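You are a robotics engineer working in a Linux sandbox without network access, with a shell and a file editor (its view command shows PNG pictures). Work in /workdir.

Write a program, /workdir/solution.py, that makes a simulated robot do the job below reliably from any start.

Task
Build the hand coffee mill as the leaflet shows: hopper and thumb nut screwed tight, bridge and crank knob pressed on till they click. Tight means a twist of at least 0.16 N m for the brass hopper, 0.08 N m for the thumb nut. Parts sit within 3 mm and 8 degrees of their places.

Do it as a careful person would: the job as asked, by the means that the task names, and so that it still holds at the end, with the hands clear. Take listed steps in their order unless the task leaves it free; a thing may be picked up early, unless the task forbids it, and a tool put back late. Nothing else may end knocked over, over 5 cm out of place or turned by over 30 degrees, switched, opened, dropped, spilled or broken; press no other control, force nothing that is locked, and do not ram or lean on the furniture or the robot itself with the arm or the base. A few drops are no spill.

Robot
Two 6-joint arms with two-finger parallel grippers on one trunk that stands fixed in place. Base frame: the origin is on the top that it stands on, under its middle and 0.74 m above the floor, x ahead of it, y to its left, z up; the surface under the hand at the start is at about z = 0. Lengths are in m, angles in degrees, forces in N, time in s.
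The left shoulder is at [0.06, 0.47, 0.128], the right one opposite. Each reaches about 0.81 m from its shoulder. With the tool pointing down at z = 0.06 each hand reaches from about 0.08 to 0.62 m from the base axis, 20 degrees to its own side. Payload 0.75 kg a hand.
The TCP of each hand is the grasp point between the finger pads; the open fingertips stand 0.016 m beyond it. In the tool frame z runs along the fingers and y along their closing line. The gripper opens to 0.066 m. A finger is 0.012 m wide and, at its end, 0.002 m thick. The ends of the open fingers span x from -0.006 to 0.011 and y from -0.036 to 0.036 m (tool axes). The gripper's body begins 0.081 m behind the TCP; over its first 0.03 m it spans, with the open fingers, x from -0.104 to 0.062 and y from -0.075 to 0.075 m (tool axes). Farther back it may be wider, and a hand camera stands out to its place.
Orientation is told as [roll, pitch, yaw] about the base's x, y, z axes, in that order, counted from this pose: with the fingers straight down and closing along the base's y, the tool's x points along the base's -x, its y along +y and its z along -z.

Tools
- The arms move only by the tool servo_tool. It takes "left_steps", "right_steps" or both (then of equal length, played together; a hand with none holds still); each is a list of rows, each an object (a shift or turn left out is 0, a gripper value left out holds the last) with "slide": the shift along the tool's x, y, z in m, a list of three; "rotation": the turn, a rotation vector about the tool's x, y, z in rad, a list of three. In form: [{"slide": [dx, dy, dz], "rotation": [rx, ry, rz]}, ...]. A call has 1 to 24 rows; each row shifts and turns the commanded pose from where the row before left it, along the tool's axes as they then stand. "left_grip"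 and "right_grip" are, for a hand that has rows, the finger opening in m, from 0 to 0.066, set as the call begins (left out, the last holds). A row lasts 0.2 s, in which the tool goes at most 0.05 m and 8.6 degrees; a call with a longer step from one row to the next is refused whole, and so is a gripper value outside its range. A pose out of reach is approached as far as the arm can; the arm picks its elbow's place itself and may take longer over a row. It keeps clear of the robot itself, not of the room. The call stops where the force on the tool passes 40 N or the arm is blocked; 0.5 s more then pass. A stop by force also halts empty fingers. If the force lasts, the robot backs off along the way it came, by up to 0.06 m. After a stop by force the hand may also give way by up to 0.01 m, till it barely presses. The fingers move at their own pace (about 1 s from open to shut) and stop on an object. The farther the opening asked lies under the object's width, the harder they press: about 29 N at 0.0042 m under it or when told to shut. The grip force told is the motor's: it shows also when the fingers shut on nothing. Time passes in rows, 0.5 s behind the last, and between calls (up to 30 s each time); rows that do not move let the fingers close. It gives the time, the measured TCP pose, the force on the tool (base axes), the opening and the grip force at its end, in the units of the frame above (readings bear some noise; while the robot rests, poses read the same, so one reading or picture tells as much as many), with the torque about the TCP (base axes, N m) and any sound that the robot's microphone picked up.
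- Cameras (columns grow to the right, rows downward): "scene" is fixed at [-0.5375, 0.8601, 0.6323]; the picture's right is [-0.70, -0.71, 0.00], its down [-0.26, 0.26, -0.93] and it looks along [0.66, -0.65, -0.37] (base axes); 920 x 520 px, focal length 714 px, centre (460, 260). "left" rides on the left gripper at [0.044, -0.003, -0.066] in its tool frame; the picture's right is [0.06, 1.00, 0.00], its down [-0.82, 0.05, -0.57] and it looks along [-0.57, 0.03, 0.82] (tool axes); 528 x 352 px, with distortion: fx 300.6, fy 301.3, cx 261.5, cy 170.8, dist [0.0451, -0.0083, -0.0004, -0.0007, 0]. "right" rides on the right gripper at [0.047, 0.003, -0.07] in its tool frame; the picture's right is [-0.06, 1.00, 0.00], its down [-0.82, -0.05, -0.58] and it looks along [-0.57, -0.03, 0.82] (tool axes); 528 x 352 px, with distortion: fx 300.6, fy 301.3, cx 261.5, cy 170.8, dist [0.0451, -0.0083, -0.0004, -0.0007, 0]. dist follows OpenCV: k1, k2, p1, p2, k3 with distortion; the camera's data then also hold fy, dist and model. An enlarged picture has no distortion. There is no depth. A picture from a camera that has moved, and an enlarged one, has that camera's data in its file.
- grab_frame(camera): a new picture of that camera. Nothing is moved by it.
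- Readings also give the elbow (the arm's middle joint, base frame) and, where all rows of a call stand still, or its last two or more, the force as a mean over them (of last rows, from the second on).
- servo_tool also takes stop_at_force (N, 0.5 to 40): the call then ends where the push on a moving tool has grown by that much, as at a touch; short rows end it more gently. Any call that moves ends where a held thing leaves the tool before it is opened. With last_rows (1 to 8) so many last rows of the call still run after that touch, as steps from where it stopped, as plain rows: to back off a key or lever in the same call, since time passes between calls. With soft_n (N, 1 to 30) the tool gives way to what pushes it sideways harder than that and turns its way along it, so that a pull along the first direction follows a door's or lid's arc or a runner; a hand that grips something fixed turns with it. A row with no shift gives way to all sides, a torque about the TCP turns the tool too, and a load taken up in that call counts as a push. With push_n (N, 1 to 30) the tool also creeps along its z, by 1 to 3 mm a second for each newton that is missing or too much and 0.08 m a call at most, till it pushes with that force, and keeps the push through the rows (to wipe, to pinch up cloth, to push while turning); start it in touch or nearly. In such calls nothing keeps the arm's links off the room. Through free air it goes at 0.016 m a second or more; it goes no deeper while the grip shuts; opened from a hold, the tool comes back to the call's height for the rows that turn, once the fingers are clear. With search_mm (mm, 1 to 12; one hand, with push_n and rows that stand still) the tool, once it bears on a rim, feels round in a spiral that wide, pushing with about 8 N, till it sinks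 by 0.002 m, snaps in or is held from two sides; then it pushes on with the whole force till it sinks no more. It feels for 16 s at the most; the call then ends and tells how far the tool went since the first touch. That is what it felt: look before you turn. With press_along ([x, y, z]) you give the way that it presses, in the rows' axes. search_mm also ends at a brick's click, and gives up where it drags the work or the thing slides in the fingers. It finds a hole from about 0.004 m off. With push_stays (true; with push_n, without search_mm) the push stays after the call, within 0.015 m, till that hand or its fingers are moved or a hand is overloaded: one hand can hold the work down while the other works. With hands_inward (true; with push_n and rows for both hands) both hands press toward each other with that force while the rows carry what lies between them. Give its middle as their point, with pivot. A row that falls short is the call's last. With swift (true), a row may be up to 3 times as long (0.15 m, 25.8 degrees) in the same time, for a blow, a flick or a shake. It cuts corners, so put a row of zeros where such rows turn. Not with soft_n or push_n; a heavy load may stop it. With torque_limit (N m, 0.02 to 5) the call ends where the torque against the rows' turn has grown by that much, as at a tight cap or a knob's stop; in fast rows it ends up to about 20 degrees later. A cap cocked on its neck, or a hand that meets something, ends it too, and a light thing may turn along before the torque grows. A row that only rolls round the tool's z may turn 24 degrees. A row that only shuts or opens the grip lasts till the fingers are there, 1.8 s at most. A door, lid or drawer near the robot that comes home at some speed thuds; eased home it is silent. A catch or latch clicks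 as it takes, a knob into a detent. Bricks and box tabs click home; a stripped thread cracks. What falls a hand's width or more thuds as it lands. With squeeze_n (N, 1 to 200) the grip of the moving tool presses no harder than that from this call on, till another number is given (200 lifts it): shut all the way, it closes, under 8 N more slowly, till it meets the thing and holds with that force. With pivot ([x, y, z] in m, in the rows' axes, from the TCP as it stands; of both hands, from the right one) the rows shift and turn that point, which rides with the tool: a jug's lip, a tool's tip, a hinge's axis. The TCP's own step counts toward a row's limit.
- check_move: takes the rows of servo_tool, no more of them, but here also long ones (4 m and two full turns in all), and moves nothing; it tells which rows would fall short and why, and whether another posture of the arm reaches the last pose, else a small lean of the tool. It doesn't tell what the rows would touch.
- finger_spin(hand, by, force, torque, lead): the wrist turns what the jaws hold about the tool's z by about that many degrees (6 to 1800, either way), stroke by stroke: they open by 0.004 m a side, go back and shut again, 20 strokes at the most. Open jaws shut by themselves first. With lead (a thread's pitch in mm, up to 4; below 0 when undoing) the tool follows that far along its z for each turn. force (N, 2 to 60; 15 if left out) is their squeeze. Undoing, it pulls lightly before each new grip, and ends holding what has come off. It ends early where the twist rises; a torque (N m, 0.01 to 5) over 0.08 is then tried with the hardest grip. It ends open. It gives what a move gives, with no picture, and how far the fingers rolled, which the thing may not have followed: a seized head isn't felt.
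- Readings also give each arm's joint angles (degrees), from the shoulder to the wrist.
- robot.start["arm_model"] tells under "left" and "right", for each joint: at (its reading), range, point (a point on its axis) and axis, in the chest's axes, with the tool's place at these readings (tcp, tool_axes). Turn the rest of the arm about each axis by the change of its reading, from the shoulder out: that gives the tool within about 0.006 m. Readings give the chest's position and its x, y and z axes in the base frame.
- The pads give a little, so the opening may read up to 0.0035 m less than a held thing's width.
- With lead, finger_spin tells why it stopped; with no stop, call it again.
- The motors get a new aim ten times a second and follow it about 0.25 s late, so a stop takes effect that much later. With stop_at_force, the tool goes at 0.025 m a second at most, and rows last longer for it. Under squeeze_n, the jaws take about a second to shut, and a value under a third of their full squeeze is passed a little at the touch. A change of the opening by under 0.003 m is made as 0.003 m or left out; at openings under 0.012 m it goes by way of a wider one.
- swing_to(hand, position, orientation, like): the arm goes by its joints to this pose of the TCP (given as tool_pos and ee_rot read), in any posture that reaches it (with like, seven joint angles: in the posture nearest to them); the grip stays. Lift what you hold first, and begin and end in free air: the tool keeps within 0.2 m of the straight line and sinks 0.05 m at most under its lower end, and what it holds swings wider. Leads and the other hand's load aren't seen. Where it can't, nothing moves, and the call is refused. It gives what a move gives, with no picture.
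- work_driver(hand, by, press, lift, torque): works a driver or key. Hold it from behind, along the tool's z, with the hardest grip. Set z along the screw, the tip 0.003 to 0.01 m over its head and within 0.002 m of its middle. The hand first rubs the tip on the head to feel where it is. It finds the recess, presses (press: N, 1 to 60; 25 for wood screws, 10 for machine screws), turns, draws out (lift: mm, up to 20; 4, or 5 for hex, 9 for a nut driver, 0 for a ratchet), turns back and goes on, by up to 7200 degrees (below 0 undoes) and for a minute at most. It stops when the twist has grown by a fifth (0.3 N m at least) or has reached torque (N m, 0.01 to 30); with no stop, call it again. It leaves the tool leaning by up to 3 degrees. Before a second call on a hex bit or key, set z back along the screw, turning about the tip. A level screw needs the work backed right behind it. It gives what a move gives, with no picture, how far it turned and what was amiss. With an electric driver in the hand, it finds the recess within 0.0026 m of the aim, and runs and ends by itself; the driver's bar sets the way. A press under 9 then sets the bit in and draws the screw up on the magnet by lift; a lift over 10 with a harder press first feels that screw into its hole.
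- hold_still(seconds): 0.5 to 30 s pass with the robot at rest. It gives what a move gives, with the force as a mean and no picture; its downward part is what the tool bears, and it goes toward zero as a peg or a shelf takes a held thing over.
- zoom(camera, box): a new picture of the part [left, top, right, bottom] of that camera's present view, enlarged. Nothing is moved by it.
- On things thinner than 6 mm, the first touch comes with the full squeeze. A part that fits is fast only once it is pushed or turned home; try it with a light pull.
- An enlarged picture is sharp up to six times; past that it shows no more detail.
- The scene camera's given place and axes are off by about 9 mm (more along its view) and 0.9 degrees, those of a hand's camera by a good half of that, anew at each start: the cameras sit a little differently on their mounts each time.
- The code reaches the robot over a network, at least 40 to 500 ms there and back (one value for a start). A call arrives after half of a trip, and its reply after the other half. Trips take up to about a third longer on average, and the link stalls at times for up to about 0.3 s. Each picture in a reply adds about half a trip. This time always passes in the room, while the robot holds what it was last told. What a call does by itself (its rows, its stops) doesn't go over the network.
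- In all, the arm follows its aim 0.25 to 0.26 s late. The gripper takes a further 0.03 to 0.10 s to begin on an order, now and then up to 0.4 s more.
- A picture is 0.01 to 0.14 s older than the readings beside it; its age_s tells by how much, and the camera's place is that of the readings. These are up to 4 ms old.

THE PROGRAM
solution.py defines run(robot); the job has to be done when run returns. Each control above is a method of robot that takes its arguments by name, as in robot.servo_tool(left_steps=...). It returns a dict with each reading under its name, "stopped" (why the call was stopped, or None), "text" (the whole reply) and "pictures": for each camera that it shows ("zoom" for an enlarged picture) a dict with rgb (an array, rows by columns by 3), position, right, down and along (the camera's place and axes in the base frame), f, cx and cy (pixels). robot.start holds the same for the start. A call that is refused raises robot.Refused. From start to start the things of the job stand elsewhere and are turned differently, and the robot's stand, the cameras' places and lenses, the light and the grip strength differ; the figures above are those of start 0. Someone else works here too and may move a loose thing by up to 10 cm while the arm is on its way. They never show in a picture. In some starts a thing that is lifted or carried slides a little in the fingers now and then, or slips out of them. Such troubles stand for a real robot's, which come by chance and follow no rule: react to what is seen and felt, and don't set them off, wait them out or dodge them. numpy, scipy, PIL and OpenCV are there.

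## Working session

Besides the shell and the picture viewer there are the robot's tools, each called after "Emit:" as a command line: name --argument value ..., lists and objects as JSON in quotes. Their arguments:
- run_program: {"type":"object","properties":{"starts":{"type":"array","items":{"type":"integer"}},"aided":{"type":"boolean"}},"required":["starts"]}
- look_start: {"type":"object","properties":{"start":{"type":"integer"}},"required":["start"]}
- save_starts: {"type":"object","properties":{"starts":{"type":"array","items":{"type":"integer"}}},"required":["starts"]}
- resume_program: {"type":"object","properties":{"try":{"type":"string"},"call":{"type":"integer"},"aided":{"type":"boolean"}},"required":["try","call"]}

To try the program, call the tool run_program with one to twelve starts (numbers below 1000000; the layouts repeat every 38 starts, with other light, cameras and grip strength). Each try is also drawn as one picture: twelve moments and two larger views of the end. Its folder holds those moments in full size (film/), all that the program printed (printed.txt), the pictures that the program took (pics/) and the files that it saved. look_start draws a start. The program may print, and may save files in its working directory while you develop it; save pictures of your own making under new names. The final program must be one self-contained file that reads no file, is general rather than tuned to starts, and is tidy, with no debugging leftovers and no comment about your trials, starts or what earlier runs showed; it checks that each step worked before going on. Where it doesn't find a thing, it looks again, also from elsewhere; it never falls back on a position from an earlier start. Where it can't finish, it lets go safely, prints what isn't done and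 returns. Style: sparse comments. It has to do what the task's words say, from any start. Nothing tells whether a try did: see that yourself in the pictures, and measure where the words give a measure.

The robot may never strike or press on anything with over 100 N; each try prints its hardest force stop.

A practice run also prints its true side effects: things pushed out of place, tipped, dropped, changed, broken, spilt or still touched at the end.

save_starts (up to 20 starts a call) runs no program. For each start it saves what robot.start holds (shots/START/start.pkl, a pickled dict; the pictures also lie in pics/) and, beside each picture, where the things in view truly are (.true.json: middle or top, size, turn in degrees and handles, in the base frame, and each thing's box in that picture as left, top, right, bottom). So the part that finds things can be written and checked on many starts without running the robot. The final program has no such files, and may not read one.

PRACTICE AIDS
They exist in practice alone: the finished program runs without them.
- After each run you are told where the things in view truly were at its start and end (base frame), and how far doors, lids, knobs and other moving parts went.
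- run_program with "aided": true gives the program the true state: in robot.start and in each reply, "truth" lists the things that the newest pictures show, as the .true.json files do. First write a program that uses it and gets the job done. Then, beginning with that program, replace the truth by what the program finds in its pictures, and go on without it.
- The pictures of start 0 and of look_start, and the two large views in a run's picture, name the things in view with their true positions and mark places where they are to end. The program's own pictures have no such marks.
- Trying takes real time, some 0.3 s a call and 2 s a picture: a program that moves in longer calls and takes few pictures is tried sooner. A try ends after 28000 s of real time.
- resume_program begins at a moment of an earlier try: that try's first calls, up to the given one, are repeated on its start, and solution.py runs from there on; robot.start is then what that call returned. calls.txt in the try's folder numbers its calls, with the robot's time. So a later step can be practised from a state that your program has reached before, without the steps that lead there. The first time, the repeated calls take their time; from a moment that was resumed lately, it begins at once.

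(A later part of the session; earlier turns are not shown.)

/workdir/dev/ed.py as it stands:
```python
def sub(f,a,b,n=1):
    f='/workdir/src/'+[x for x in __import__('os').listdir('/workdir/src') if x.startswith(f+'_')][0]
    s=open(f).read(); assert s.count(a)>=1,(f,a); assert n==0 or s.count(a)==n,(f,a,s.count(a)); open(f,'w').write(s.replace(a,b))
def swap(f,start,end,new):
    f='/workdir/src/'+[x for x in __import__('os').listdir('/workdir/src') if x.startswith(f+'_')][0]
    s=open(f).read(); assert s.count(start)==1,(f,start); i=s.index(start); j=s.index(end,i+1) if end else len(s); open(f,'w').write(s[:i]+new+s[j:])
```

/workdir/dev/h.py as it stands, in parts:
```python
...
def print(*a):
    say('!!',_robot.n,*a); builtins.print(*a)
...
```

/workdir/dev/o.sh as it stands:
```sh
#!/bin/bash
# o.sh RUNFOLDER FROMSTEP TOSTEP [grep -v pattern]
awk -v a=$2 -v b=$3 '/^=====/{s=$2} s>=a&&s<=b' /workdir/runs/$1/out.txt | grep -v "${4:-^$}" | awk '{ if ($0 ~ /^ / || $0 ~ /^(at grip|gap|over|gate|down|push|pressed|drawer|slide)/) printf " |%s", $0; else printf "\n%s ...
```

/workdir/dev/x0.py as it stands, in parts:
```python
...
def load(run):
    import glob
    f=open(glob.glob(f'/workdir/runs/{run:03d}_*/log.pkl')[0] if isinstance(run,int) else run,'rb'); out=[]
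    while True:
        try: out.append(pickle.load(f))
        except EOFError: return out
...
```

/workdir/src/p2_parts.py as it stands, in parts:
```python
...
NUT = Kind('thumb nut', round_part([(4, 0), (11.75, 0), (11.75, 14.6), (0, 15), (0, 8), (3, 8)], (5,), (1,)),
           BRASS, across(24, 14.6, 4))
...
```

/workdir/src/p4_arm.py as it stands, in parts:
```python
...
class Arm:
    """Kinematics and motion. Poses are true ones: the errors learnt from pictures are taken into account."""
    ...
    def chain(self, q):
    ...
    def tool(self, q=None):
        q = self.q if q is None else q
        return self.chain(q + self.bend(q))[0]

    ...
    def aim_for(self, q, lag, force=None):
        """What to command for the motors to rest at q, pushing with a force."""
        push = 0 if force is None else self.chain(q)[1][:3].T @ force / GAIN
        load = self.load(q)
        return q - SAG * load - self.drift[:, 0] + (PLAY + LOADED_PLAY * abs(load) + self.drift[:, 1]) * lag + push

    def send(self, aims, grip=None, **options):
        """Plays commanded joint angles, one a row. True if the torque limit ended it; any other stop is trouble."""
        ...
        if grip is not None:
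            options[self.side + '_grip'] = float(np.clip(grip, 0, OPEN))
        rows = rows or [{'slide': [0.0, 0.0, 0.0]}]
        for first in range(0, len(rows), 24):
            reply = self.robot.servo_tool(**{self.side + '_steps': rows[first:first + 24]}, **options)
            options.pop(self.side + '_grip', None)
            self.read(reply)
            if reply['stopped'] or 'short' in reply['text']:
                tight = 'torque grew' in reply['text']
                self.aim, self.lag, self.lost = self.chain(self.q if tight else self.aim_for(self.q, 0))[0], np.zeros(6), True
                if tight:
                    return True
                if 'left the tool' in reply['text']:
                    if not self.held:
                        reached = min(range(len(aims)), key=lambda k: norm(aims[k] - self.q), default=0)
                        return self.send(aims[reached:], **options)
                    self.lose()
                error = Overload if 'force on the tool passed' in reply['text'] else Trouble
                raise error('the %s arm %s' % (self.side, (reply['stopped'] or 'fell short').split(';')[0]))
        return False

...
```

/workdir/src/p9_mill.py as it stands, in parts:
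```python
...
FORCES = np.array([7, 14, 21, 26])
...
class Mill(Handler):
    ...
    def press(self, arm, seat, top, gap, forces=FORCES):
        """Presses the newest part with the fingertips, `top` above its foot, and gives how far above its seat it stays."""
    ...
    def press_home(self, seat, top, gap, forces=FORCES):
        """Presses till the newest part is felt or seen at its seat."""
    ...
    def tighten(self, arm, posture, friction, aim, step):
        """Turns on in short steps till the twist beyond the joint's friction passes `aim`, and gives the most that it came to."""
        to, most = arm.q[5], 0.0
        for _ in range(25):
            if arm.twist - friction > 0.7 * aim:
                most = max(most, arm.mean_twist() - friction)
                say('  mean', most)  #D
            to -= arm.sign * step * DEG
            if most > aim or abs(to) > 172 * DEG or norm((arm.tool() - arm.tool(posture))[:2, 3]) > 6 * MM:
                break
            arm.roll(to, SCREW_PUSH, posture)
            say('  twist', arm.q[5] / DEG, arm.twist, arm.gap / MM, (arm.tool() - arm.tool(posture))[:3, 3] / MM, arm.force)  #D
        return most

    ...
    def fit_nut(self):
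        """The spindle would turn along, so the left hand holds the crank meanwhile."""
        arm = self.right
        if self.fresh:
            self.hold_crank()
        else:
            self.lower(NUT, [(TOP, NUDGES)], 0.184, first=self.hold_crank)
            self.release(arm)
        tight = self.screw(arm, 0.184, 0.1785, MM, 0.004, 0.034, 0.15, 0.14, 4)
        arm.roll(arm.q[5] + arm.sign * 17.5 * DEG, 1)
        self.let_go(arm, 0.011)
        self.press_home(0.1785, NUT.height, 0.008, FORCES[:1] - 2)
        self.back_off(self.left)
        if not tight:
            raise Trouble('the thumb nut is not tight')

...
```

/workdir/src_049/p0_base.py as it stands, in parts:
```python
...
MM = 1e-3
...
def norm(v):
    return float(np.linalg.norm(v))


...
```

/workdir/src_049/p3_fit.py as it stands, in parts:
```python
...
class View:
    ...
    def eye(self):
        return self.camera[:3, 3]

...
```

```bash
cd /workdir && W=2500 dev/o.sh 051_start156 14 14 "^grip|^try" | grep "stroke [78]"; python3 - <<'EOF'
import sys
sys.path.insert(0,'/workdir/dev')
from x0 import load
L=load('/workdir/runs/051_start161/log.pkl')
for n,name,kw,d in L:
    if name=='servo_tool' and 'torque grew' in d['text'] and n>800:
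        print(n,d['text']);break
EOF
```

```text
stroke 7 True -114.2 -0.109 idle 0.070 22.8 [-1.4 0.4 0] | twist -111.5 0.136 22.7 [-1.5 0.7 3.2] 15.4 | twist -107.3 0.148 22.7 [-1.7 0.7 4.3] 20.0 | twist -103.7 0.149 22.7 [-1.7 0.7 4.8] 20.3 | twist -99.4 0.165 22.8 [-1.7 0.9 5.1] 15.3 | twist -95.5 0.152 22.8 [-1.5 1.2 5.1] 7.1 | twist -91.4 0.133 22.8 [-1.5 1.2 5.3] 8.3 | twist -87.5 0.077 22.8 [-1.5 1.1 5.3] 13.4 | twist -83.2 0.036 22.8 [-1.4 1.2 5.5] 8.6 | twist -79.2 0.072 22.8 [-1.4 1.3 5.6] 8.7 | twist -75.4 0.086 22.8 [-1.5 1.3 6.8] 7.6 | twist -71.5 0.120 22.8 [-1.5 1.3 6.9] 14.8 | twist -67.5 0.185 22.8 [-1.4 1.4 6.9] 5.0 | twist -63.4 0.153 22.8 [-1.4 1.3 7.0] 14.6 | twist -59.5 0.145 22.8 [-1.4 1.4 7.1] 4.4 | twist -55.6 0.172 22.8 [-1.4 1.4 7.2] 14.6 | twist -51.6 0.160 22.8 [-1.4 1.5 7.4] 14.3 | twist -47.8 0.218 22.8 [-1.2 1.5 7.7] 14.1 | mean 0.077 | twist -43.5 0.151 22.8 [-1.2 1.5 7.8] 14.2 | twist -39.5 0.163 22.8 [-1.2 1.7 7.8] 6.3 | twist -35.7 0.199 22.8 [-1.2 1.7 7.8] 9.7 | mean 0.077 | twist -31.6 0.168 22.8 [-1.0 1.8 7.8] 5.1 | twist -27.4 0.144 22.8 [-0.9 1.9 7.9] 6.8 | twist -23.5 0.123 22.8 [-0.8 1.9 7.9] 6.6 | twist -19.3 0.123 22.8 [-0.7 1.9 8.0] 6.3 | twist -15.2 0.064 22.8 [-0.8 2.1 7.9] 5.1
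stroke 8 True -136.1 -0.079 idle 0.079 22.1 [-0.9 -0.6 -3.4] | twist -133.6 0.089 22.1 [-1.8 0.6 4.1] 15.3 | twist -129.7 0.145 22.1 [-1.8 0.9 4.3] 9.3 | twist -125.7 0.106 22.1 [-1.8 1.0 4.3] 8.7 | twist -121.6 0.118 22.1 [-1.9 1.1 4.5] 9.4 | twist -117.8 0.074 22.1 [-1.7 1.2 4.8] 8.1 | twist -113.5 0.083 22.1 [-1.8 1.3 4.9] 8.6 | twist -109.3 0.058 22.1 [-1.7 1.5 5.6] 9.6 | twist -105.4 0.020 22.1 [-1.7 1.6 5.7] 5.5 | twist -101.4 0.032 22.1 [-1.6 1.7 5.8] 5.0 | twist -97.6 0.096 22.1 [-1.6 1.8 5.8] 6.1 | twist -93.5 0.103 22.1 [-1.5 1.9 5.6] 10.2 | twist -89.5 0.107 22.1 [-1.6 2.0 5.6] 4.5 | twist -85.2 0.098 22.1 [-1.9 2.0 5.8] 5.2 | twist -81.6 0.171 22.1 [-1.9 1.9 5.9] 13.5 | twist -77.6 0.227 22.1 [-1.8 2.1 5.8] 3.8 | mean 0.067 | twist -73.6 0.210 22.1 [-1.9 2.0 5.6] 16.1 | mean 0.119 | twist -70.0 0.49 22.1 [-2.1 2.2 5.8] 14.8 | mean 0.32 |push 5.0 16.7 13.2 |pressed thumb nut 16.7 |push 5.2 16.6 8.7 |push 5.2 16.2 5.2 |pressed thumb nut 16.2 | see#955 mill 0.61 457 [0.49 0.61 -0.46 -0.10 -0.02 0.05] | built#956 thumb nut 0.55 72 [-1.9 6.6 -0.1 -3.0 -0.9 0.0] | see#958 mill 0.54 486 [-0.38 -0.71 -0.04 -0.02 0.09 -0.07] | built#959 thumb nut 0.25 71 [-0.5 5.8 -16.1 -0.5 -1.3 0.0]
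865 time: 1704.7
left_tool_pos: [0.1996, 0.081, 0.1868]
left_ee_rot: [36.1, 79.8, 119.6]
left_ft_force: [-1.4, 0.4, 2.3]
left_torque: [0.2, -0.08, 0.06]
left_finger_gap: 0.014
left_gripper_force: 0.1
left_joint angles: [49.7, -2.9, 0.0, 138.9, 117.8, 55.3, 44.4]
left_elbow: [0.0889, 0.436, 0.4312]
right_tool_pos: [0.1923, 0.0125, 0.1981]
right_ee_rot: [-0.7, 4.3, -142.6]
right_ft_force: [-0.4, 0.0, 1.1]
right_torque: [-0.08, 0.11, -0.14]
right_finger_gap: 0.0231
right_gripper_force: 26.8
right_joint angles: [75.5, 26.8, 0.0, 57.9, -2.1, 91.5, -142.1]
right_elbow: [0.1072, -0.2879, 0.3689]
right joints allow a turn about the tool's z of: [310.0, -30.0]
chest position: [-0.0001, 0.0002, 0.1281]
chest axes: [[1.0, 0.0, 0.0], [0.0, 1.0, 0.0], [0.0, 0.0, 1.0]]
stopped in row 3 (right hand): the torque grew by the amount asked; the commanded pose is now the measured one
```

```bash
cd /workdir && cat > dev/t40.py <<'EOF'
import sys,pickle,glob,numpy as np
sys.path.insert(0,'/workdir/dev')
from x0 import load
from scipy.spatial.transform import Rotation as Ro
np.set_printoptions(suppress=True,linewidth=250)
def net(rows):
    T=np.eye(4)
    for r in rows:
        S=np.eye(4);S[:3,3]=r.get('slide',[0,0,0]);S[:3,:3]=Ro.from_rotvec(r.get('rotation',[0,0,0])).as_matrix();T=T@S
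    return T
for f in sorted(glob.glob('/workdir/runs/051_start*/log.pkl')):
    L=[e for e in load(f) if e[1] in('servo_tool','hold_still')]
    for i,(n,name,kw,d) in enumerate(L):
        if name=='servo_tool' and 'torque grew' in d['text']:
            s='left' if 'left_steps' in kw else 'right'
            p=np.array(d[s+'_tool_pos'])*1000
            pb=np.array(L[i-1][3][s+'_tool_pos'])*1000
            j=i+1
            while L[j][1]!='servo_tool': j+=1
            d2=L[j][3]
            # first opening after
            k=j
            while not (L[k][1]=='servo_tool' and L[k][2].get(s+'_grip',0)>0.01): k+=1
            d3=L[k][3]
            print(f.split('/')[3][4:],n,s[0],d['stopped'][11:17],'dp',np.round(p-pb,1),'F',d[s+'_ft_force'],'| net',np.round(net(L[j][2][s+'_steps'])[:3,3]*1000,0),'dp',np.round(np.array(d2[s+'_tool_pos'])*1000-p,1),'F',d2[s+'_ft_force'],'| open',k-j,np.round(np.array(d3[s+'_tool_pos'])*1000-p,1), 'CMD' if 'commanded pose is now' in d['text'] else '')
EOF
python3 dev/t40.py
```

```text
start152 503 l row 10 dp [ 0.   0.1 -0.7] F [1.9, -3.3, 1.3] | net [ -2.   3. -10.] dp [0.1 0.2 0. ] F [3.8, -16.9, -3.2] | open 21 [-0.8  1.8 12.4] CMD
start152 938 r row 9  dp [-3.8  1.  -0.6] F [-1.2, 0.1, -0.2] | net [  5.   7. -11.] dp [ 0.7 -0.7  0.2] F [2.1, 13.7, -1.3] | open 20 [ 2.9 -1.2  7.1] CMD
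start154 462 l row 12 dp [ 0.5 -0.4 -1. ] F [1.6, -1.8, 0.5] | net [ 2.  1. -3.] dp [0. 0. 0.] F [3.7, -14.7, 3.0] | open 6 [-0.4 -1.3  3.9] CMD
start154 803 r row 18 dp [ 0.2 -1.2 -0.5] F [0.3, 2.2, 0.5] | net [ -1.   0. -12.] dp [-0.1 -0.1  0.3] F [-0.8, 2.0, -6.3] | open 6 [-0.7  0.3  7.5] CMD
start154 820 r row 11 dp [-0.4 -0.2 -0.3] F [-2.5, -6.1, -0.2] | net [  1.   1. -11.] dp [0.3 0.3 0.2] F [3.1, 13.1, 0.2] | open 25 [-1.   1.2  8.8] CMD
start156 474 l row 15 dp [ 0.6 -0.7 -1.5] F [-0.2, 0.4, 0.9] | net [-2.  3. -7.] dp [-0.1  0.   0.1] F [1.3, -11.2, -3.6] | open 14 [-0.9  1.2  4.2] CMD
start156 868 r row 8  dp [-1.1  0.6 -0.5] F [-0.2, 2.3, 1.6] | net [ -5.  -5. -15.] dp [-0.4  0.   3.6] F [-1.7, -10.5, -11.2] | open 32 [-5.   6.2 16.1] CMD
start156 910 r row 4  dp [-0.5  0.1 -0.4] F [2.1, 5.1, 3.5] | net [ -3.  -6. -12.] dp [-1.3  0.4  4.4] F [-2.7, -11.2, -10.0] | open 28 [-3.9  4.5 18.3] CMD
start159 559 l row 18 dp [-0.2  0.  -1. ] F [-1.0, 5.1, -0.7] | net [-0. -1. -7.] dp [0. 0. 0.] F [0.7, -3.2, -1.8] | open 25 [-0.6 -2.   4.3] CMD
start159 924 r row 5  dp [-1.6  0.5 -0.5] F [2.4, 7.7, 3.6] | net [ -4.  -5. -11.] dp [-0.1  0.   0.3] F [2.4, 0.7, -5.8] | open 32 [-0.1  2.6  5. ] CMD
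start160 469 l row 11 dp [-3.   0.5 -0.7] F [1.9, -6.9, 3.3] | net [ -5.   2. -11.] dp [ 0.  -0.1 -0.1] F [3.3, -19.8, -2.5] | open 6 [ 1.6  1.1 11.9] CMD
start160 861 r row 10 dp [0.  0.9 0. ] F [2.7, 12.4, 6.3] | net [ -1.   2. -13.] dp [-0.5 -0.7  0.2] F [7.0, 21.0, 2.6] | open 7 [-0.7 -1.6 10.9] CMD
start161 492 l row 12 dp [-0.4  0.9 -1. ] F [4.2, -8.5, 5.4] | net [-0. -2. -4.] dp [0.  0.  0.1] F [1.8, -4.3, 1.6] | open 6 [ 0.3 -1.9  3. ] CMD
start161 865 r row 3  dp [-0.3  0.2 -0.2] F [-0.4, 0.0, 1.1] | net [ -7.  11. -22.] dp [-0.9 -6.3  1.6] F [7.0, 27.5, -4.4] | open 2 [ -2.  -17.3  17.5] CMD
start161 877 r row 23 dp [ 0.3 -0.7 -0.6] F [-0.4, -1.4, 0.0] | net [ 13.  -4. -22.] dp [ 0.8 -8.2  3.2] F [8.2, 26.5, -4.0] | open 2 [  3.7 -21.5  20.5] CMD
start161 952 r row 4  dp [-4.1  0.4 -0.6] F [-0.1, -0.6, 0.1] | net [  0.  16. -21.] dp [-0.3 -5.7  4.7] F [6.4, 25.4, -4.0] | open 5 [  2.  -18.4  24.6] CMD
start161 967 r row 11 dp [-2.1  2.5  0.1] F [-1.2, -1.5, -0.2] | net [ 13.  10. -21.] dp [-1.3 -8.3  3.7] F [5.8, 25.7, -5.1] | open 2 [  0.7 -19.1  23.9] CMD
start161 988 r row 15 dp [ 1.  -1.2  0. ] F [0.1, -0.9, 0.4] | net [ 11.   5. -21.] dp [-0.8 -6.6  5.3] F [6.8, 24.2, -2.2] | open 2 [ -0.4 -17.8  23.9] CMD
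start161 1000 r row 20 dp [ 0.3 -2.  -0.4] F [-0.3, -0.2, 0.4] | net [ 12.  -3. -24.] dp [-2.3 -6.8  8. ] F [6.8, 24.5, -2.9] | open 2 [ -1.5 -20.2  29.8] CMD
start161 1012 r row 4  dp [-1.4  0.4 -0.1] F [0.1, -1.1, 0.9] | net [ -5.  14. -22.] dp [-1.8 -6.9 10.5] F [5.1, 21.3, -0.2] | open 2 [  0.4 -18.5  31.9] CMD
start161 1032 r row 19 dp [ 0.8 -6.5 -0.5] F [0.0, 0.8, 2.6] | net [ 15.  -1. -30.] dp [-0.1 -7.4 13.6] F [6.8, 23.6, -2.8] | open 1 [ -0.5 -12.1  21.7] CMD
start161 1040 r row 13 dp [ 1.7 -1.1 -0.1] F [-0.5, -0.6, -0.3] | net [ 10.  11. -26.] dp [-1.4 -6.7  8.7] F [6.2, 22.3, -4.1] | open 2 [  0.2 -20.8  32.3] CMD
start161 1100 r row 20 dp [-0.6  0.1 -0.5] F [-1.4, -2.8, -0.5] | net [ 15.   2. -23.] dp [ -2.5 -10.6  10.8] F [5.9, 20.7, 0.2] | open 2 [ -5.7 -26.4  33.3] CMD
start161 1161 r row 19 dp [2.4 4.8 0.9] F [-0.3, -1.4, -0.3] | net [ 15.  23. -27.] dp [ -3.9 -18.3  16.3] F [11.2, 19.6, -0.6] | open 2 [-18.8 -34.8  39.5] CMD
start161 1200 r row 5  dp [ 2.5 -1.1 -0.3] F [0.2, 2.2, 1.2] | net [-25.   1. -43.] dp [-23.5 -13.9  34.2] F [5.4, 12.8, 1.9] | open 2 [-42.8 -33.3  70.4] CMD
start163 448 l row 15 dp [-0.7  0.5 -0.8] F [0.9, -0.7, 0.5] | net [ 0. -1. -6.] dp [ 0.   0.  -0.1] F [3.4, -14.2, 1.5] | open 6 [-0.2 -1.3  5.1] CMD
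start163 854 r row 4  dp [-0.7 -0.7  0.2] F [-1.9, -7.0, 0.7] | net [  2.   2. -13.] dp [-0.1  0.1  0.1] F [0.6, 1.2, -2.0] | open 11 [1.1 0.5 9.4] CMD
start165 465 l row 12 dp [ 1.6 -0.4 -0.5] F [2.2, -3.0, 0.5] | net [-1. -1. -8.] dp [0. 0. 0.] F [-1.1, 1.1, -8.4] | open 6 [ 0.4 -1.9  5. ] CMD
start165 781 r row 5  dp [-0.3  0.1 -0.5] F [4.0, 12.8, 8.0] | net [ -5.   1. -13.] dp [-0.3 -1.2  0.4] F [7.0, 19.5, 1.6] | open 28 [-1.7 -2.2 14.2] CMD
start166 414 l row 11 dp [-0.8  0.5 -0.7] F [1.1, -4.0, 1.8] | net [ 2. -0. -6.] dp [0. 0. 0.] F [3.1, -12.7, 1.9] | open 10 [-0.4 -1.2  5.9] CMD
start166 765 r row 5  dp [-1.6  0.5  0.3] F [1.7, 7.5, 3.9] | net [  0.   2. -14.] dp [ 0.3 -0.1  0.6] F [4.3, 18.4, 1.9] | open 31 [-0.9  0.4 12.8] CMD
start167 415 l row 12 dp [-1.8  1.7 -0.7] F [2.4, -7.6, 3.1] | net [-3. -1. -8.] dp [ 0.   0.  -0.1] F [0.6, -7.1, -2.5] | open 30 [0.2 0.3 6. ] CMD
start167 828 r row 3  dp [-0.9  0.5 -0.4] F [-1.7, -3.9, -0.3] | net [ -0.   3. -15.] dp [-0.2 -0.5  0.5] F [0.1, 2.2, -6.1] | open 11 [ 0.  -1.4 11.5] CMD
start172 475 l row 14 dp [ 0.8 -0.5 -1.4] F [2.6, -4.1, 1.5] | net [ 4.  1. -7.] dp [0.  0.1 0.1] F [5.7, -14.6, -1.1] | open 6 [-0.3  0.5  8.5] CMD
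start172 940 r row 4  dp [ 0.  -0.3 -0.1] F [-0.8, -2.2, 0.9] | net [ -6.  -2. -16.] dp [-0.7 -0.7  3.2] F [6.8, 20.0, 0.0] | open 26 [-2.7 -3.5 15.8] CMD
start172 975 r row 14 dp [ 3.4 -3.5  0. ] F [-3.0, -7.6, -0.3] | net [ -7.   4. -15.] dp [-0.5 -0.1  0.2] F [7.2, 12.0, 0.3] | open 26 [-8.1 -3.  18.4] CMD
start176 502 l row 14 dp [ 0.2  0.  -1. ] F [2.0, -4.1, 2.1] | net [ 0.  2. -5.] dp [0. 0. 0.] F [2.6, -10.5, -0.4] | open 9 [-0.3  0.1  0. ] CMD
start176 900 r row 3  dp [-0.3  0.1 -0.2] F [-0.5, 0.6, 0.1] | net [ -2.   4. -15.] dp [-0.3 -0.5  1.7] F [5.2, 19.2, 0.6] | open 32 [ 0.5 -2.7 14.6] CMD
start176 939 r row 4  dp [-0.5 -0.3 -0.1] F [1.5, 4.6, 1.8] | net [ -1.   4. -16.] dp [-0.2 -0.5  0.2] F [6.1, 22.5, -0.1] | open 6 [ 0.9 -3.8 18.3] CMD
```

```bash
cd /workdir && cp -r src src_051 && cd dev && python3 - <<'EOF'
from ed import *
sub('p4', """                tight = 'torque grew' in reply['text']
                self.aim, self.lag, self.lost = self.chain(self.q if tight else self.aim_for(self.q, 0))[0], np.zeros(6), True
                if tight:
                    return True
""", """                self.aim, self.lag, self.lost = self.chain(self.aim_for(self.q, 0))[0], np.zeros(6), True
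                if 'torque grew' in reply['text']:
                    return True
""")
sub('p9', "norm((arm.tool() - arm.tool(posture))[:2, 3]) > 6 * MM", "norm((arm.tool() - arm.tool(posture))[:3, 3]) > 6 * MM")
sub('p9', """        self.press_home(0.1785, NUT.height, 0.008, FORCES[:1] - 2)
""", """        if abs(self.press(arm, 0.1785, NUT.height, 0.008, FORCES[:1] - 2)) > 1.4 * MM:
            self.press_home(0.1785, NUT.height, 0.008, FORCES if tight else FORCES[:1])
""")
EOF
cd ..
sed -n 295,325p src/p9_mill.py; cat src/p8_hands.py
```

```text
            if kind is CRANK and held[0, 0] > -0.5:
                return np.inf, None
            return self.plan_put(arm, held, target(bottom), start - bottom, ahead, turns, [self.case])

        def hand(z, x=0.0, y=0.0, twist=0.0):
            return target(z) @ pose((x, y, 0), EZ * (turn + twist)) @ inv(arm.held.T)

        def height():
            return (inv(target(0)) @ arm.tool() @ arm.held.T)[2, 3]

        def stand_off():
            return shifted(hand(start), -ahead * hand(start)[:3, 0] * (1, 1, 0))

        def look_again(high):
            self.see_mill(arm)
            self.see_held(arm)
            if high and ahead:
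                (look or self.see_spindle)(arm)

        arm = self.fetch(kind, lambda arm, held: plan(arm, held)[0], leans)
        if first:
            first()
        turn, arm.clicked = plan(arm, arm.held.T)[1], False
        if turn is None:
            raise Trouble('the %s is held askew' % kind.name)
        self.go(arm, arm.solve(stand_off()))
        arm.settle(stand_off(), 2 * MM, 1)
        look_again(True)
        arm.move(hand(start - 0.005), 0.04)
        for gate, tries in gates:
            depth = (10 if kind is KNOB else 4 if tries is TWISTS else 1.6) * MM


# ---------------------------------------------------------------- taking and putting down

PAD = np.array([3.5, 0, 13]) * MM
UPRIGHT = (0, 8, -8, 16, -16)
STEEP = UPRIGHT + (25, -25, 35, -35, 45, -45, 55, -55, 70, -70, 90, -90, 110, -110, 135, -135)
FORWARD = (0, 8, 16, 25, 35, 45)
ALL_ROUND = np.arange(0, 360, 20) * DEG
ALIKE = np.r_[[0.02] * 3, [0.45] * 3]


def grip_pose(grip, way, lean):
    """The tool's pose on a part; the more it leans, the higher the pads sit, to keep the fingertips up."""
    x, y, _, tips, top, _ = grip
    height = min(tips + 3 * np.cos(lean) + 5.5 * abs(np.sin(lean)), top - 1.5)
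    return pose(np.array([x, y, height]) * MM, hand_turn(way, lean)) @ pose(-PAD)


def strain(arm, *postures):
    """How awkward postures are; without end if one is out of reach or brings the hand against its own shoulder."""
    room = min(arm.room(q) for q in postures) / DEG
    if room <= 0:
        return np.inf
    hand = np.vstack([placed(arm.tool(q), hand_balls(60)) for q in postures])
    cramp = max(0.122 - (np.linalg.norm(hand[:, :3] - arm.shoulder, axis=1) - hand[:, 3]).min(), 0) / MM
    return abs(postures[0][5]) / DEG / 40 + abs(postures[0][3]) / DEG / 20 + max(13 - room, 0) ** 2 / 6 + (cramp if cramp < 25 else np.inf)


class Grip:
    def __init__(self, cost, over, opening, width, T):
        self.cost, self.over, self.opening, self.width, self.T = cost, over, opening, width, T


class Handler(Bench):
    def __init__(self, robot):
        super().__init__(robot)
        self.purposes, self.tried = {}, []

    def plan_grip(self, arm, thing, leans, usable):
        """The best free grip on a part, or None. `usable` gives the cost of going on with it from the part's pose in the hand."""
        kind, space, itself = thing.kind, self.space(arm, [thing]), Space(thing.solids)
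        best, later = Grip(np.inf, *[None] * 4), {}
        failed = [T for kind_tried, T in self.tried if kind_tried is kind]
        for lean, (rank, grip) in product(leans, enumerate(kind.grips)):
            for way in range(0, 360, 15) if grip[5] is None else [grip[5]]:
                G = grip_pose(grip, way * DEG, lean * DEG)
                cost = min(abs(lean), 45 + abs(lean) / 10) + 2 * rank + 20 * sum(norm(gap_to(thing.T @ G, T) / ALIKE) < 1 for T in failed)
                key = (lean, rank, 0 if kind.round else way)
                if cost + later.get(key, 0) >= best.cost or (thing.T @ G)[2, 2] > -0.5:
                    continue
                on = arm.solve(thing.T @ G)
                back = max(kind.height - grip[3] * MM, 0.008) + 0.012
                over = arm.solve(thing.T @ G @ pose(-back * EZ), on) if arm.room(on) > 0 else None
                cost += strain(arm, on, over)
                if cost + later.get(key, 0) >= best.cost:
                    continue
                for spare, short in product((12, 7), (0, 2)):
                    opening = min((grip[2] + spare) * MM, OPEN)
                    balls = [arm_balls(arm, on + share * (over - on), opening) for share in (short * MM / back, 0.5, 1)]
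                    if space.clearance(np.vstack(balls)) > 0.6 * MM and itself.clearance(balls[0][balls[0][:, 3] > 0.01]) > 2 * MM:
                        aside = space.clearance(np.vstack([balls[0] + np.r_[4 * MM * level(a), 0] for a in np.arange(4) * np.pi / 2]))
                        cost += 12 - spare + 4 * short + 3 * max(-aside / MM, 0)
                        if cost < best.cost and key not in later:
                            later[key] = usable(arm, inv(G))
                        if cost + later.get(key, 0) < best.cost:
                            best = Grip(cost + later[key], over, opening, grip[2] * MM, G @ pose(-short * MM * EZ))
                        break
        say('grip', kind.name, best.cost, best.over is not None and (np.arccos(-best.T[2, 2]) / DEG, best.opening, best.over / DEG))  #D
        return best if best.over is not None else None

    def plan_put(self, arm, held, target, rise, ahead=0.0, turns=ALL_ROUND, without=()):
        """The cost and the best turn about the target's axis in which the arm can lower a part onto it."""
        space, options = self.space(arm, without), []
        for turn in turns:
            tool = target @ pose(turn=EZ * turn) @ inv(held)
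            low = arm.solve(tool) if tool[2, 2] < -0.5 else None
            if arm.room(low) > 0:
                high = [arm.solve(shifted(tool, rise * EZ - out * tool[:3, 0] * (1, 1, 0)), low) for out in (0, ahead)]
                options.append((strain(arm, low, *high), turn, low, high[0]))
        for cost, turn, *postures in sorted(options, key=lambda option: option[0]):
            if cost < np.inf and min(space.clearance(arm_balls(arm, q)) for q in postures) > -MM:
                return cost, turn
        return np.inf, None

    def close_on(self, arm, thing, grip):
        """Shuts the fingers on a part after a last look. False if it isn't there, or isn't between them."""
        self.go(arm, grip.over, grip.opening)
        kind, loose_tilt = thing.kind, 0.5 if tilt_of(thing.T) < 0.1 * DEG else 4
        view = arm.look(thing.middle, kind.size + 0.024)
        prior = stiffness((8 * MM, 8 * MM, 3 * MM), np.array([loose_tilt, loose_tilt, 4]) * DEG)
        fit = match(view, kind.shape, thing.T, prior, 0.01, self.shapes([thing]), depths=(1,))
        note(kind.name, view, fit, thing.T)  #D
        if fit.score < 0.38:
            return False
        goal = fit.T @ grip.T
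        arm.settle(goal @ pose(EZ * (inv(goal) @ arm.tool())[2, 3]), 0.8 * MM, 3)
        arm.move(goal, 0.05)
        arm.settle(goal, 0.7 * MM, 3)
        say('at grip', (inv(goal) @ arm.tool())[:3, 3] / MM)  #D
        held, arm.width = inv(arm.tool()) @ fit.T, grip.width
        if arm.miss(goal) < 3 * MM:
            arm.grip(0)
            say('gap', arm.gap / MM)  #D
        if not -3.5 * MM < arm.gap - grip.width < 1.5 * MM:
            arm.grip(grip.opening)
            arm.move(goal @ pose(-0.03 * EZ), 0.05)
            return False
        arm.held = Thing(kind, shifted(held, -EY * (held @ grip.T)[1, 3]))
        return True

    def take(self, arm, thing, grip):
        self.tried.append((thing.kind, thing.T @ grip.T))
        if not self.close_on(arm, thing, grip):
            return False
        self.loose.remove(thing)
        self.rise(arm, 0.04 if thing.kind is SPINDLE else 0.02)
        self.see_held(arm)
        self.tried.pop()
        return True

    def rise(self, arm, by):
        """Lifts the hand straight up; over the mill, till it is above the spindle."""
        tool = arm.tool()
        lowest = arm_balls(arm, arm.q, held=arm.held)[:, 2].min()
        if self.case and norm((tool[:3, 3] - self.case.middle)[:2]) < 0.045:
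            by = max(by, (0.198 if any(part.kind is SPINDLE for part in self.built) else 0.1) - lowest)
        arm.move(shifted(tool, by * EZ), 0.06, learn=False)

    def see_held(self, arm):
        """Measures how the part sits in the fingers, where it may have slid or swung."""
        held = arm.held
        view = arm.look(apply(arm.tool(), held.middle), held.kind.size + 0.016)
        view.blockers.pop()
        axes = np.kron(np.eye(2), view.tool[:3, :3])
        prior = axes @ stiffness((4 * MM, 1 * MM, 4 * MM), (2 * DEG, 8 * DEG, 3 * DEG)) @ axes.T

        def fitted(swing, slide, trust):
            start = view.tool @ pose(PAD + EZ * slide * held.kind.height, EY * swing * DEG) @ pose(-PAD) @ held.T
            fit = match(view, held.kind.shape, start, prior, 0.008 if swing else 0.004, depths=(1,))
            return trust * fit.score * min(fit.count, 60), fit

        options = [(0, 0, 1)] + [(0, slide, 0.88) for slide in (0.06, 0.12, 0.18)] + [
            (side * swing, 0, 0.92 - swing / 300) for swing in (12, 25, 45, 65, 85) for side in (1, -1)]
        fit = max((fitted(*option) for option in options), key=lambda item: item[0])[1]
        note(held.kind.name, view, fit, view.tool @ held.T, 'held')  #D
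        before = held.T
        if fit.score > 0.33:
            held.T = inv(view.tool) @ fit.T
        if held.T is before or norm(gap_to(before, held.T)[3:]) > 30 * DEG:
            raise Trouble('the %s does not sit well in the fingers' % held.kind.name)

    def let_go(self, arm, more=0.009):
        arm.relax()
        arm.grip(arm.gap + more)
        arm.held = None

    def free_spots(self, arms, kind, without):
        """Flat, roomy places in easy reach of all these arms."""
        ys = np.arange(0.11, 0.4, 0.015) * arms[0].sign if arms[0] is arms[-1] else np.arange(-0.12, 0.121, 0.015)
        places = np.array([(x, y, 0.012) for x in np.arange(0.06, 0.5, 0.015) for y in ys])
        outside, reach = self.off_boards(places), np.max([np.hypot(*(places - arm.shoulder)[:, :2].T) for arm in arms], 0)
        room = np.minimum(Space(self.clutter(without)).distances(places) - kind.size / 2, 0.07)
        worth = room - 0.3 * abs(reach - 0.36) - (abs(outside) < kind.size / 2 + 0.008)
        places[:, 2], chosen = 0.009 * (outside < 0), []
        for place in places[np.argsort(-worth)]:
            if len(chosen) < 4 and all(norm(place - other) > 0.06 for other in chosen):
                chosen.append(place)
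        return chosen

    def plan_lay(self, arm, kind, held, without=(), quarters=(0, 1, -1), turn_sets=(ALL_ROUND,)):
        """Yields costs and poses of putting a part down, upright or a quarter turn from that."""
        for quarter in quarters:
            stance = pose(turn=unit(held[1, :3] * (1, 1, 0)) * quarter * np.pi / 2) @ pose(-kind.middle)
            foot = apply(stance, kind.shape.corners)[:, 2].min()
            drop = max(foot - placed(stance @ inv(held), hand_balls(30))[:, 2].min(), 0)
            stance[2, 3] += drop - foot
            places = [self.holder.T[:3, 3]] if kind is SPINDLE and not quarter else self.free_spots([arm, self.arm_for(kind)], kind, without)
            for place, turns in product(places if drop < 0.01 else (), turn_sets):
                cost, turn = self.plan_put(arm, held @ inv(stance), pose(place), 0.04, turns=turns, without=without)
                if turn is not None:
                    yield cost + 80 * abs(quarter) + 5 * drop / MM, pose(place, EZ * turn) @ stance

    def plan_move(self, arm, thing, quarters=(0, 1, -1)):
        def usable(arm, held):
            return next(self.plan_lay(arm, thing.kind, held, [thing], quarters), [np.inf])[0]
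        return self.plan_grip(arm, thing, STEEP, usable)

    def onward(self, thing):
        """The cost of the next grip on a part: to stand it up if it lies, else to build with it."""
        arm = self.arm_for(thing.kind)
        if tilt_of(thing.T) > 0.1:
            grip = self.plan_move(arm, thing, [0])
        else:
            grip = self.plan_grip(arm, thing, *self.purposes.get(thing.kind, (UPRIGHT, lambda arm, held: 0)))
        return grip.cost if grip else np.inf

    def places_for(self, arm, held):
        """Where to stand a held part; else where to lay it so that a new grip can stand it up; else just as it is held."""
        kind = held.kind
        for quarters in ([0], [1, -1]):
            turn_sets = [ALL_ROUND] if kind.round and not any(quarters) else ALL_ROUND[::2, None]
            options = islice(self.plan_lay(arm, kind, held.T, (), quarters, turn_sets), 18)
            for _, T in sorted(options, key=lambda option: option[0] + self.onward(Thing(kind, option[1])))[:3]:
                yield T
        for place in self.free_spots([arm], kind, ()):
            tool = pose(place, hand_turn(heading(place - arm.shoulder)))
            lowest = min(apply(tool @ held.T, kind.shape.corners)[:, 2].min(), place[2] - TIP)
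            yield shifted(tool @ held.T, EZ * (place[2] - lowest))

    def lay_down(self, arm):
        self.make_way(arm)
        held = arm.held
        for target in self.places_for(arm, held):
            over = arm.solve(shifted(target @ inv(held.T), 0.04 * EZ))
            if self.way_to(arm, over):
                break
        self.go(arm, over)
        arm.settle(shifted(target @ inv(held.T), 0.032 * EZ), MM, 3)
        arm.move(shifted(target @ inv(held.T), -1.5 * MM * EZ), 0.03, learn=False)
        self.let_go(arm)
        self.loose.insert(0, Thing(held.kind, target))
        arm.move(shifted(arm.tool() @ pose(-0.03 * EZ), 0.01 * EZ), 0.05, learn=False)

    def rearrange(self, thing):
        """Stands a part that lies badly at a free place; if it is hemmed in, a neighbour goes first."""
        near = sorted((other for other in self.loose if other.kind is not SPINDLE and other is not thing),
                      key=lambda other: norm(other.middle - thing.middle) - other.kind.size / 2)
        for other in [thing] + [other for other in near[:2] if norm(other.middle - thing.middle) < 0.12]:
            for arm in sorted(self.arms, key=lambda arm: norm(other.middle - arm.shoulder)):
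                if self.plan_move(arm, other):
                    self.make_way(arm)
                    other = other if other is thing else self.locate(other.kind, other)
                    grip = self.plan_move(arm, other)
                    if grip and self.take(arm, other, grip):
                        self.lay_down(arm)
                    return
        raise Trouble('the %s cannot be gripped where it lies' % thing.kind.name)

    def fetch(self, kind, usable, leans=UPRIGHT):
        arm, self.purposes[kind] = self.arm_for(kind), (leans, usable)
        if arm.held:
            self.lay_down(arm)
        for _ in range(8):
            thing = self.locate(kind)
            self.make_way(arm)
            grip = self.plan_grip(arm, thing, leans, usable)
            if grip is None:
                self.rearrange(thing)
            elif self.take(arm, thing, grip):
                return arm
        raise Trouble('the %s could not be taken' % kind.name)

    def note_fall(self, thing):
        if thing.kind is not CASE:
            self.loose.insert(0, Thing(thing.kind, pose((thing.middle - thing.kind.middle) * (1, 1, 0))))

    def back_off(self, arm):
        """After trouble: frees the hand, and puts down what it holds."""
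        arm.busy = False
        if arm.held and (arm.held.kind is CASE or arm.gap < max(arm.width - 4 * MM, MM)):
            arm.lose()
        if arm.dropped:
            self.note_fall(arm.dropped)
            arm.dropped = None
        if arm.parked:
            return
        if not arm.held:
            arm.grip(arm.gap + 0.012)
        if arm.tool()[2, 2] > -0.5:
            arm.move(arm.tool() @ pose(-0.045 * EZ), 0.05, learn=False)
        elif self.space(arm).clearance(arm_balls(arm, arm.q, held=arm.held)) < 0.012:
            self.rise(arm, 0.025)
        if arm.held:
            self.lay_down(arm)
```

```bash
cd /workdir && cat src/p7_bench.py; cat dev/build.py
```

```text
# ---------------------------------------------------------------- the bench and what is on it

TILES = [(0.07, 0.3), (0.07, 0.18), (0.2, 0.15), (0.2, 0.27), (0.2, 0.39), (0.33, 0.39), (0.33, 0.27), (0.33, 0.15),
         (0.46, 0.15), (0.46, 0.27), (0.46, 0.39)]
OUTER_TILES = [(0.1, 0.08), (0.2, 0.08), (0.33, 0.03), (0.46, 0.03), (0.58, 0.03), (0.58, 0.15), (0.58, 0.27), (0.58, 0.39),
               (0.46, 0.51), (0.33, 0.51), (-0.06, 0.15), (-0.06, 0.27)]
LEFT_PARTS = (DRAWER, HOPPER, RING, BEARING, BEARING, CONE, SPINDLE)
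RIGHT_PARTS = (LID, BRIDGE, CRANK, NUT, KNOB, SPACER)


class Bench:
    """Knows where things are, and moves the arms among them. Built parts are posed relative to the case."""
    vain_searches = 0

    def __init__(self, robot):
        self.arms = self.left, self.right = [Arm(robot, side) for side in ('left', 'right')]
        self.calibration = Calibration(self.arms)
        self.case, self.holder, self.built, self.loose, self.fixed, self.boards = None, None, [], [], [], []
        self.room = [box((0, -1.095, 0), (2, 0.5, 2)), box((0, 0, 0), (0.06, 0.06, 1), 0.06)]
        for arm in self.arms:
            foot = arm.shoulder * (1, 1, 0)
            self.room += [box(foot, (0.105, 0.105, 0.022), 0.04), box(foot, (0.07, 0.07, 0.16), 0.07)]
        self.unseen = {self.left: [box((0.3, 0.35, 0), (0.7, 0.35, 0.145))],
                       self.right: [box((0.3, -0.35, 0), (0.7, 0.35, 0.145)), box((0.82, 0, 0), (0.3, 0.7, 0.28))]}

    def other(self, arm):
        return self.right if arm is self.left else self.left

    def mill(self):
        return [self.case] + [Thing(part.kind, self.case.T @ part.T) for part in self.built] if self.case else []

    def things(self, without=()):
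        return [thing for thing in self.loose + self.fixed + ([] if self.case in without else self.mill()) if thing not in without]

    def shapes(self, without=()):
        return [(thing.kind.shape, thing.T) for thing in self.things(without) if thing.kind is not LEAFLET]

    def clutter(self, without=()):
        """All that stands on the table or the boards."""
        return self.room + [solid for thing in self.things(without) for solid in thing.solids] + [
            solid for board in self.boards for solid in board.solids[1:]]

    def space(self, arm, without=()):
        other = self.other(arm)
        balls = [ball for ball in arm_balls(other, other.q) if ball[3] > 0.03] + [np.r_[apply(other.tool(), -0.04 * EZ), 0.05]]
        return Space(self.clutter(without) + [board.solids[0] for board in self.boards] + sum(self.unseen.values(), [])
                     + [box((0, 0, -0.5), (2, 2, 0.5))] + [box(ball[:3], [ball[3]] * 3, ball[3]) for ball in balls])

    def off_boards(self, points):
        """How far points on the table lie outside the boards; below 0 inside."""
        sides = [(abs(apply(inv(board.T), points)[..., :2]) - (0.14, 0.13)).max(-1) for board in self.boards]
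        return np.min(sides + [np.ones(np.shape(points)[:-1])], 0)

    def way_to(self, arm, goal, grip=None):
        paths = (route(arm, self.space(arm), goal, grip, margin) for margin in (0.02, 0.012, 0.006) if goal is not None)
        return next(filter(None, paths), None)

    def go(self, arm, goal, grip=None):
        path = self.way_to(arm, goal, grip)
        if not path:
            raise NoWay('the %s arm has no free way' % arm.side)
        arm.parked = False
        arm.play(path, grip)

    def park(self, arm):
        if not arm.parked:
            self.go(arm, arm.solve(pose((0.33, 0.39 * arm.sign, 0.26), hand_turn(-0.3 * arm.sign))), None if arm.held else OPEN)
            arm.parked = True

    def make_way(self, arm):
        if not self.other(arm).busy:
            self.park(self.other(arm))

    def visit(self, arm, target, distance, turn=0, lean=0):
        """Brings the camera to a free place from which it sees the target, as near as may be to the one asked for."""
        self.make_way(arm)
        space, facing = self.space(arm), heading(target - arm.shoulder) + turn * DEG * arm.sign
        options = product((0, 20, -20, 45, -45, 90, -90), (0, 10, -10, 20, -20, 32), (0, 0.03, 0.06, 0.1))
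        for aside, more, farther in sorted(options, key=lambda o: abs(o[0]) / 2 + abs(o[1]) + 400 * o[2]):
            q = arm.solve(arm.pose_to_see(target, facing + aside * DEG, (lean + more) * DEG, distance + farther))
            if arm.room(q) > 3 * DEG:
                balls = arm_balls(arm, q, None if arm.held else OPEN, arm.held)
                if space.clearance(balls) > 0.018 and (balls[:, 2] - balls[:, 3]).min() > 0.082:
                    return self.go(arm, q, None if arm.held else OPEN)
        raise NoWay('the %s arm has no place to look from' % arm.side)

    def learn_fingers(self, arm):
        for gap in (0.02, OPEN):
            arm.grip(gap)
            view = arm.snap([110, 20, 418, 225])
            fingers, view.blockers = view.blockers[0][0].bare(), []
            fit = match(view, fingers, view.tool, stiffness(6 * MM, 0.5 * DEG), 0.016, depths=(0.86, 0.93, 1, 1.07, 1.15))
            say('fingers', arm.side, fit.score, gap_to(view.tool, fit.T) / U)  #D
            self.calibration.add_tips(view, fit)

    def seek_case(self, arm):
        around = self.case.middle if self.case else np.array([0.36, 0, 0.045])
        for turn, distance in ((0, 0.34), (45, 0.34), (-45, 0.4)):
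            self.visit(arm, around, distance, turn)
            view = arm.look()
            fit = find_case(view, around, 0.15)
            note('case', view, fit)  #D
            if fit.score > 0.42 and tilt_of(fit.T) < 15 * DEG:
                self.calibration.new_stand(like_turn(fit.T, self.case.T) if self.case else fit.T)
                self.calibration.add(view, fit)
                self.case = Thing(CASE, self.calibration.case)
                return view, fit
        raise Trouble('the case is not to be seen')

    def sight_case(self, arm, turn=0, lean=0, distance=0.25):
        self.visit(arm, self.case.middle, distance, turn, lean)
        view = arm.look(self.case.middle, 0.2)
        fit = match_case(view, self.case.T)
        note('case', view, fit, self.case.T)  #D
        if fit.score < 0.52:
            return self.seek_case(arm)
        self.calibration.add(view, fit)
        self.case.T = self.calibration.case
        return view, fit

    def face_front(self, sights):
        self.case.T = self.case.T @ pose(turn=EZ * find_front(sights, self.case.T))
        self.calibration.stands[-1][2] = heading(self.case.T[:3, 0])

    def calibrate(self):
        sights = []
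        for arm in self.arms:
            self.learn_fingers(arm)
        for arm in self.arms:
            sights.append(self.seek_case(arm))
            for turn, lean, distance in ((0, 15, 0.28), (55, 10, 0.27), (-50, 5, 0.27), (90, 20, 0.28), (0, -15, 0.25)):
                sights.append(self.sight_case(arm, turn, lean, distance))
        self.face_front(sights + [self.sight_case(self.left)])

    def tile(self, arm, x, y):
        target = np.array([x, y * arm.sign, 0.02])
        self.visit(arm, target, 0.31, 0, np.interp(norm((target - arm.shoulder)[:2]), (0.15, 0.5), (-38, -10)))
        return arm.snap((112, 71, 412, 271))

    def survey(self):
        """Maps both halves of the table. A part that is missed here is searched for when it is needed."""
        for arm, kind, parts in ((self.left, BURR_BOARD, LEFT_PARTS), (self.right, CRANK_BOARD, RIGHT_PARTS)):
            if arm not in self.unseen:
                continue
            views = [self.tile(arm, *place) for place in TILES]
            board = find_board(views, kind, arm.sign)
            if board is None:
                raise Trouble('the %s is not to be seen' % kind.name)
            beside = Thing(HOLDER, board.T @ HOLDER_PLACE) if arm is self.left else find_leaflet(views, board.T[0, 3] + 0.12)
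            if beside is None:
                raise Trouble('the leaflet is not to be seen')
            say('board', board.T[:3, 3] / MM, heading(board.T[:3, 0]) / DEG, beside.T[:3, 3] / MM)  #D
            self.boards.append(board)
            self.fixed.append(beside)
            del self.unseen[arm]
            wanted = [part for part in parts if part is not SPINDLE]
            if arm is self.left:
                self.holder = beside
                self.loose.append(Thing(SPINDLE, beside.T))
            for part in parts:
                if part in wanted:
                    self.pick_out(arm, part, wanted, views)

    def pick_out(self, arm, kind, wanted, views):
        """Looks closely at the likeliest places of a part, and notes whichever wanted part is there."""
        tried = []
        for rolls, least in ((ROLLS[:1], 0.62), (ROLLS, 0.3)):
            for rating, T in find_part(views, kind, rolls, Space(self.clutter())):
                middle = apply(T, kind.middle)
                fresh = all(norm(middle - other) > 0.025 for other in tried) and Space(self.clutter()).distances(middle[None])[0] > 2 * MM
                if rating > least and fresh and len(tried) < 5:
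                    say('try', kind.name, rating, middle / MM)  #D
                    tried.append(middle)
                    thing = self.examine(arm, list(dict.fromkeys([kind] + wanted)), middle)
                    if thing and thing.kind.size < 0.6 * kind.size:
                        thing = self.examine(arm, list(dict.fromkeys([thing.kind] + wanted)), thing.middle)
                    if thing:
                        self.loose.insert(0, thing)
                        wanted.remove(thing.kind)
                        if thing.kind is kind:
                            return thing
        return None

    def examine(self, arm, kinds, middle, known=None):
        """Looks at a place, from more sides unless a part plainly stands there, and gives the part, if any."""
        size, blockers, clutter = kinds[0].size, self.shapes([known]), Space(self.clutter([known]))
        reach, views, guessed = max(0.015, 0.25 * size), [], []
        place = np.r_[middle[:2], max(middle[2] - kinds[0].height / 2 - 0.012, 0) if known else 0]

        def weighed(rating, kind, T, eye):
            if len(views) > 1:
                rating, T = agreed(views, kind, T, eye, blockers)
            corners = apply(T, kind.shape.corners)
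            sunk = max(0.009 * (self.off_boards(corners) < -3 * MM) - corners[:, 2])
            free = place[2] > 0 or clutter.distances(apply(T, kind.middle)[None])[0] > -3 * MM
            return rating * free * np.interp(sunk, (0.005, 0.012), (1, 0.4)), kind, T

        for turn, lean, least in ((0, -5, 0.15), (55, 5, 0.3), (-55, 5, 0.38), (110, 0, 0.45)):
            try:
                self.visit(arm, middle, 0.16 + 0.5 * size, turn, lean)
            except NoWay:
                continue
            views.append(arm.look(middle, size + 2 * reach))
            guessed += [(rating, kind, T, views[-1].eye) for kind in kinds for rating, T in guesses(views[-1], kind, place, reach, blockers)]
            guessed = sorted(guessed, key=lambda guess: -guess[0])[:20]
            ranked = [weighed(*guess) for guess in guessed if guess[0] > 0.6 * guessed[0][0]]
            rating, kind, T = max(ranked, key=lambda item: item[0], default=(0, None, None))
            if rating < least:
                say('examined', kinds[0].name, rating)  #D
                return None
            note(kind.name, views[-1], Fit(T, rating, 0, None))  #D
            rival = max([other for other, _, there in ranked if abs(there[:3, 2] @ T[:3, 2]) < 0.94], default=0)
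            T, sure = right_way_round(views, kind, T)
            plain = kind is not CRANK and tilt_of(tidied(kind, T)) < 3 * DEG
            if sure and rating > max(0.62, rival + 0.06) and (plain or len(views) > 1):
                break
        if views: say('examined', kinds[0].name, rating, rival, len(views), kind.name, apply(T, kind.middle) / MM, tilt_of(T) / DEG)  #D
        return self.rested(Thing(kind, tidied(kind, T))) if views else None

    def rested(self, thing):
        """Sets a part's height so that it stands on the table or a board, where it nearly does."""
        corners = apply(thing.T, thing.kind.shape.corners)
        low = corners[corners[:, 2] < corners[:, 2].min() + 1.5 * MM].mean(0)
        outside, z = self.off_boards(low), corners[:, 2].min()
        ground = 0.009 * (outside < 0 if abs(outside) > 0.008 else z > 0.004)
        if abs(ground - z) < 0.008:
            thing.T = shifted(thing.T, EZ * (ground - z))
        return thing

    def arm_for(self, kind):
        return self.left if kind in LEFT_PARTS or kind is KNOB else self.right

    def locate(self, kind, known=None):
        """A fresh look at a loose part: where it was last, else all over the table, beginning near there."""
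        arm = self.arm_for(kind)
        known = known or next((thing for thing in self.loose if thing.kind is kind), None)
        last = known.middle if known else np.array([0.3, 0.25 if kind in LEFT_PARTS else -0.25, 0])
        if known:
            thing = self.examine(arm if last[1] * arm.sign > -0.08 else self.other(arm), [kind], last, known)
            self.loose.remove(known)
            if thing:
                self.loose.insert(0, thing)
                return thing
        places = [(arm, x, y) for arm in self.arms for x, y in TILES + OUTER_TILES if arm is self.left or x < 0.5 or y < 0.1]
        places.sort(key=lambda p: norm(last[:2] - (p[1], p[2] * p[0].sign)))
        for arm, x, y in places if self.vain_searches < 2 else ():
            with suppress(NoWay):
                thing = self.pick_out(arm, kind, [kind], [self.tile(arm, x, y)])
                if thing:
                    return thing
        self.vain_searches += 1
        raise Trouble('the %s is not to be found' % kind.name)
"""build.py final | build.py [LAST step] [run folder, first step]"""
import glob,sys
src=''.join(open(f).read() for f in sorted(glob.glob('/workdir/src/p*.py')))
a=sys.argv[1:]
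if a==['final']: src=''.join(l for l in src.splitlines(True) if not l.rstrip().endswith('#D'))
else:
    x=open('/workdir/dev/x0.py').read(); src+='\n\n'+x[x.index('def truth('):x.index('def load(')]+'LAST=%s; RESUME=%r\n'%(a[0] if a else 99,(a[1],int(a[2])) if len(a)>2 else None)+open('/workdir/dev/h.py').read()
    for f in sorted(glob.glob(f'/workdir/runs/{a[1]}*/out.txt')) if len(a)>2 else (): print(f.split('/')[-2],[l.strip() for l in open(f) if l.startswith(f'===== {a[2]} ')])
open('/workdir/solution.py','w').write(src.rstrip()+'\n')
compile(src,'solution.py','exec')
```

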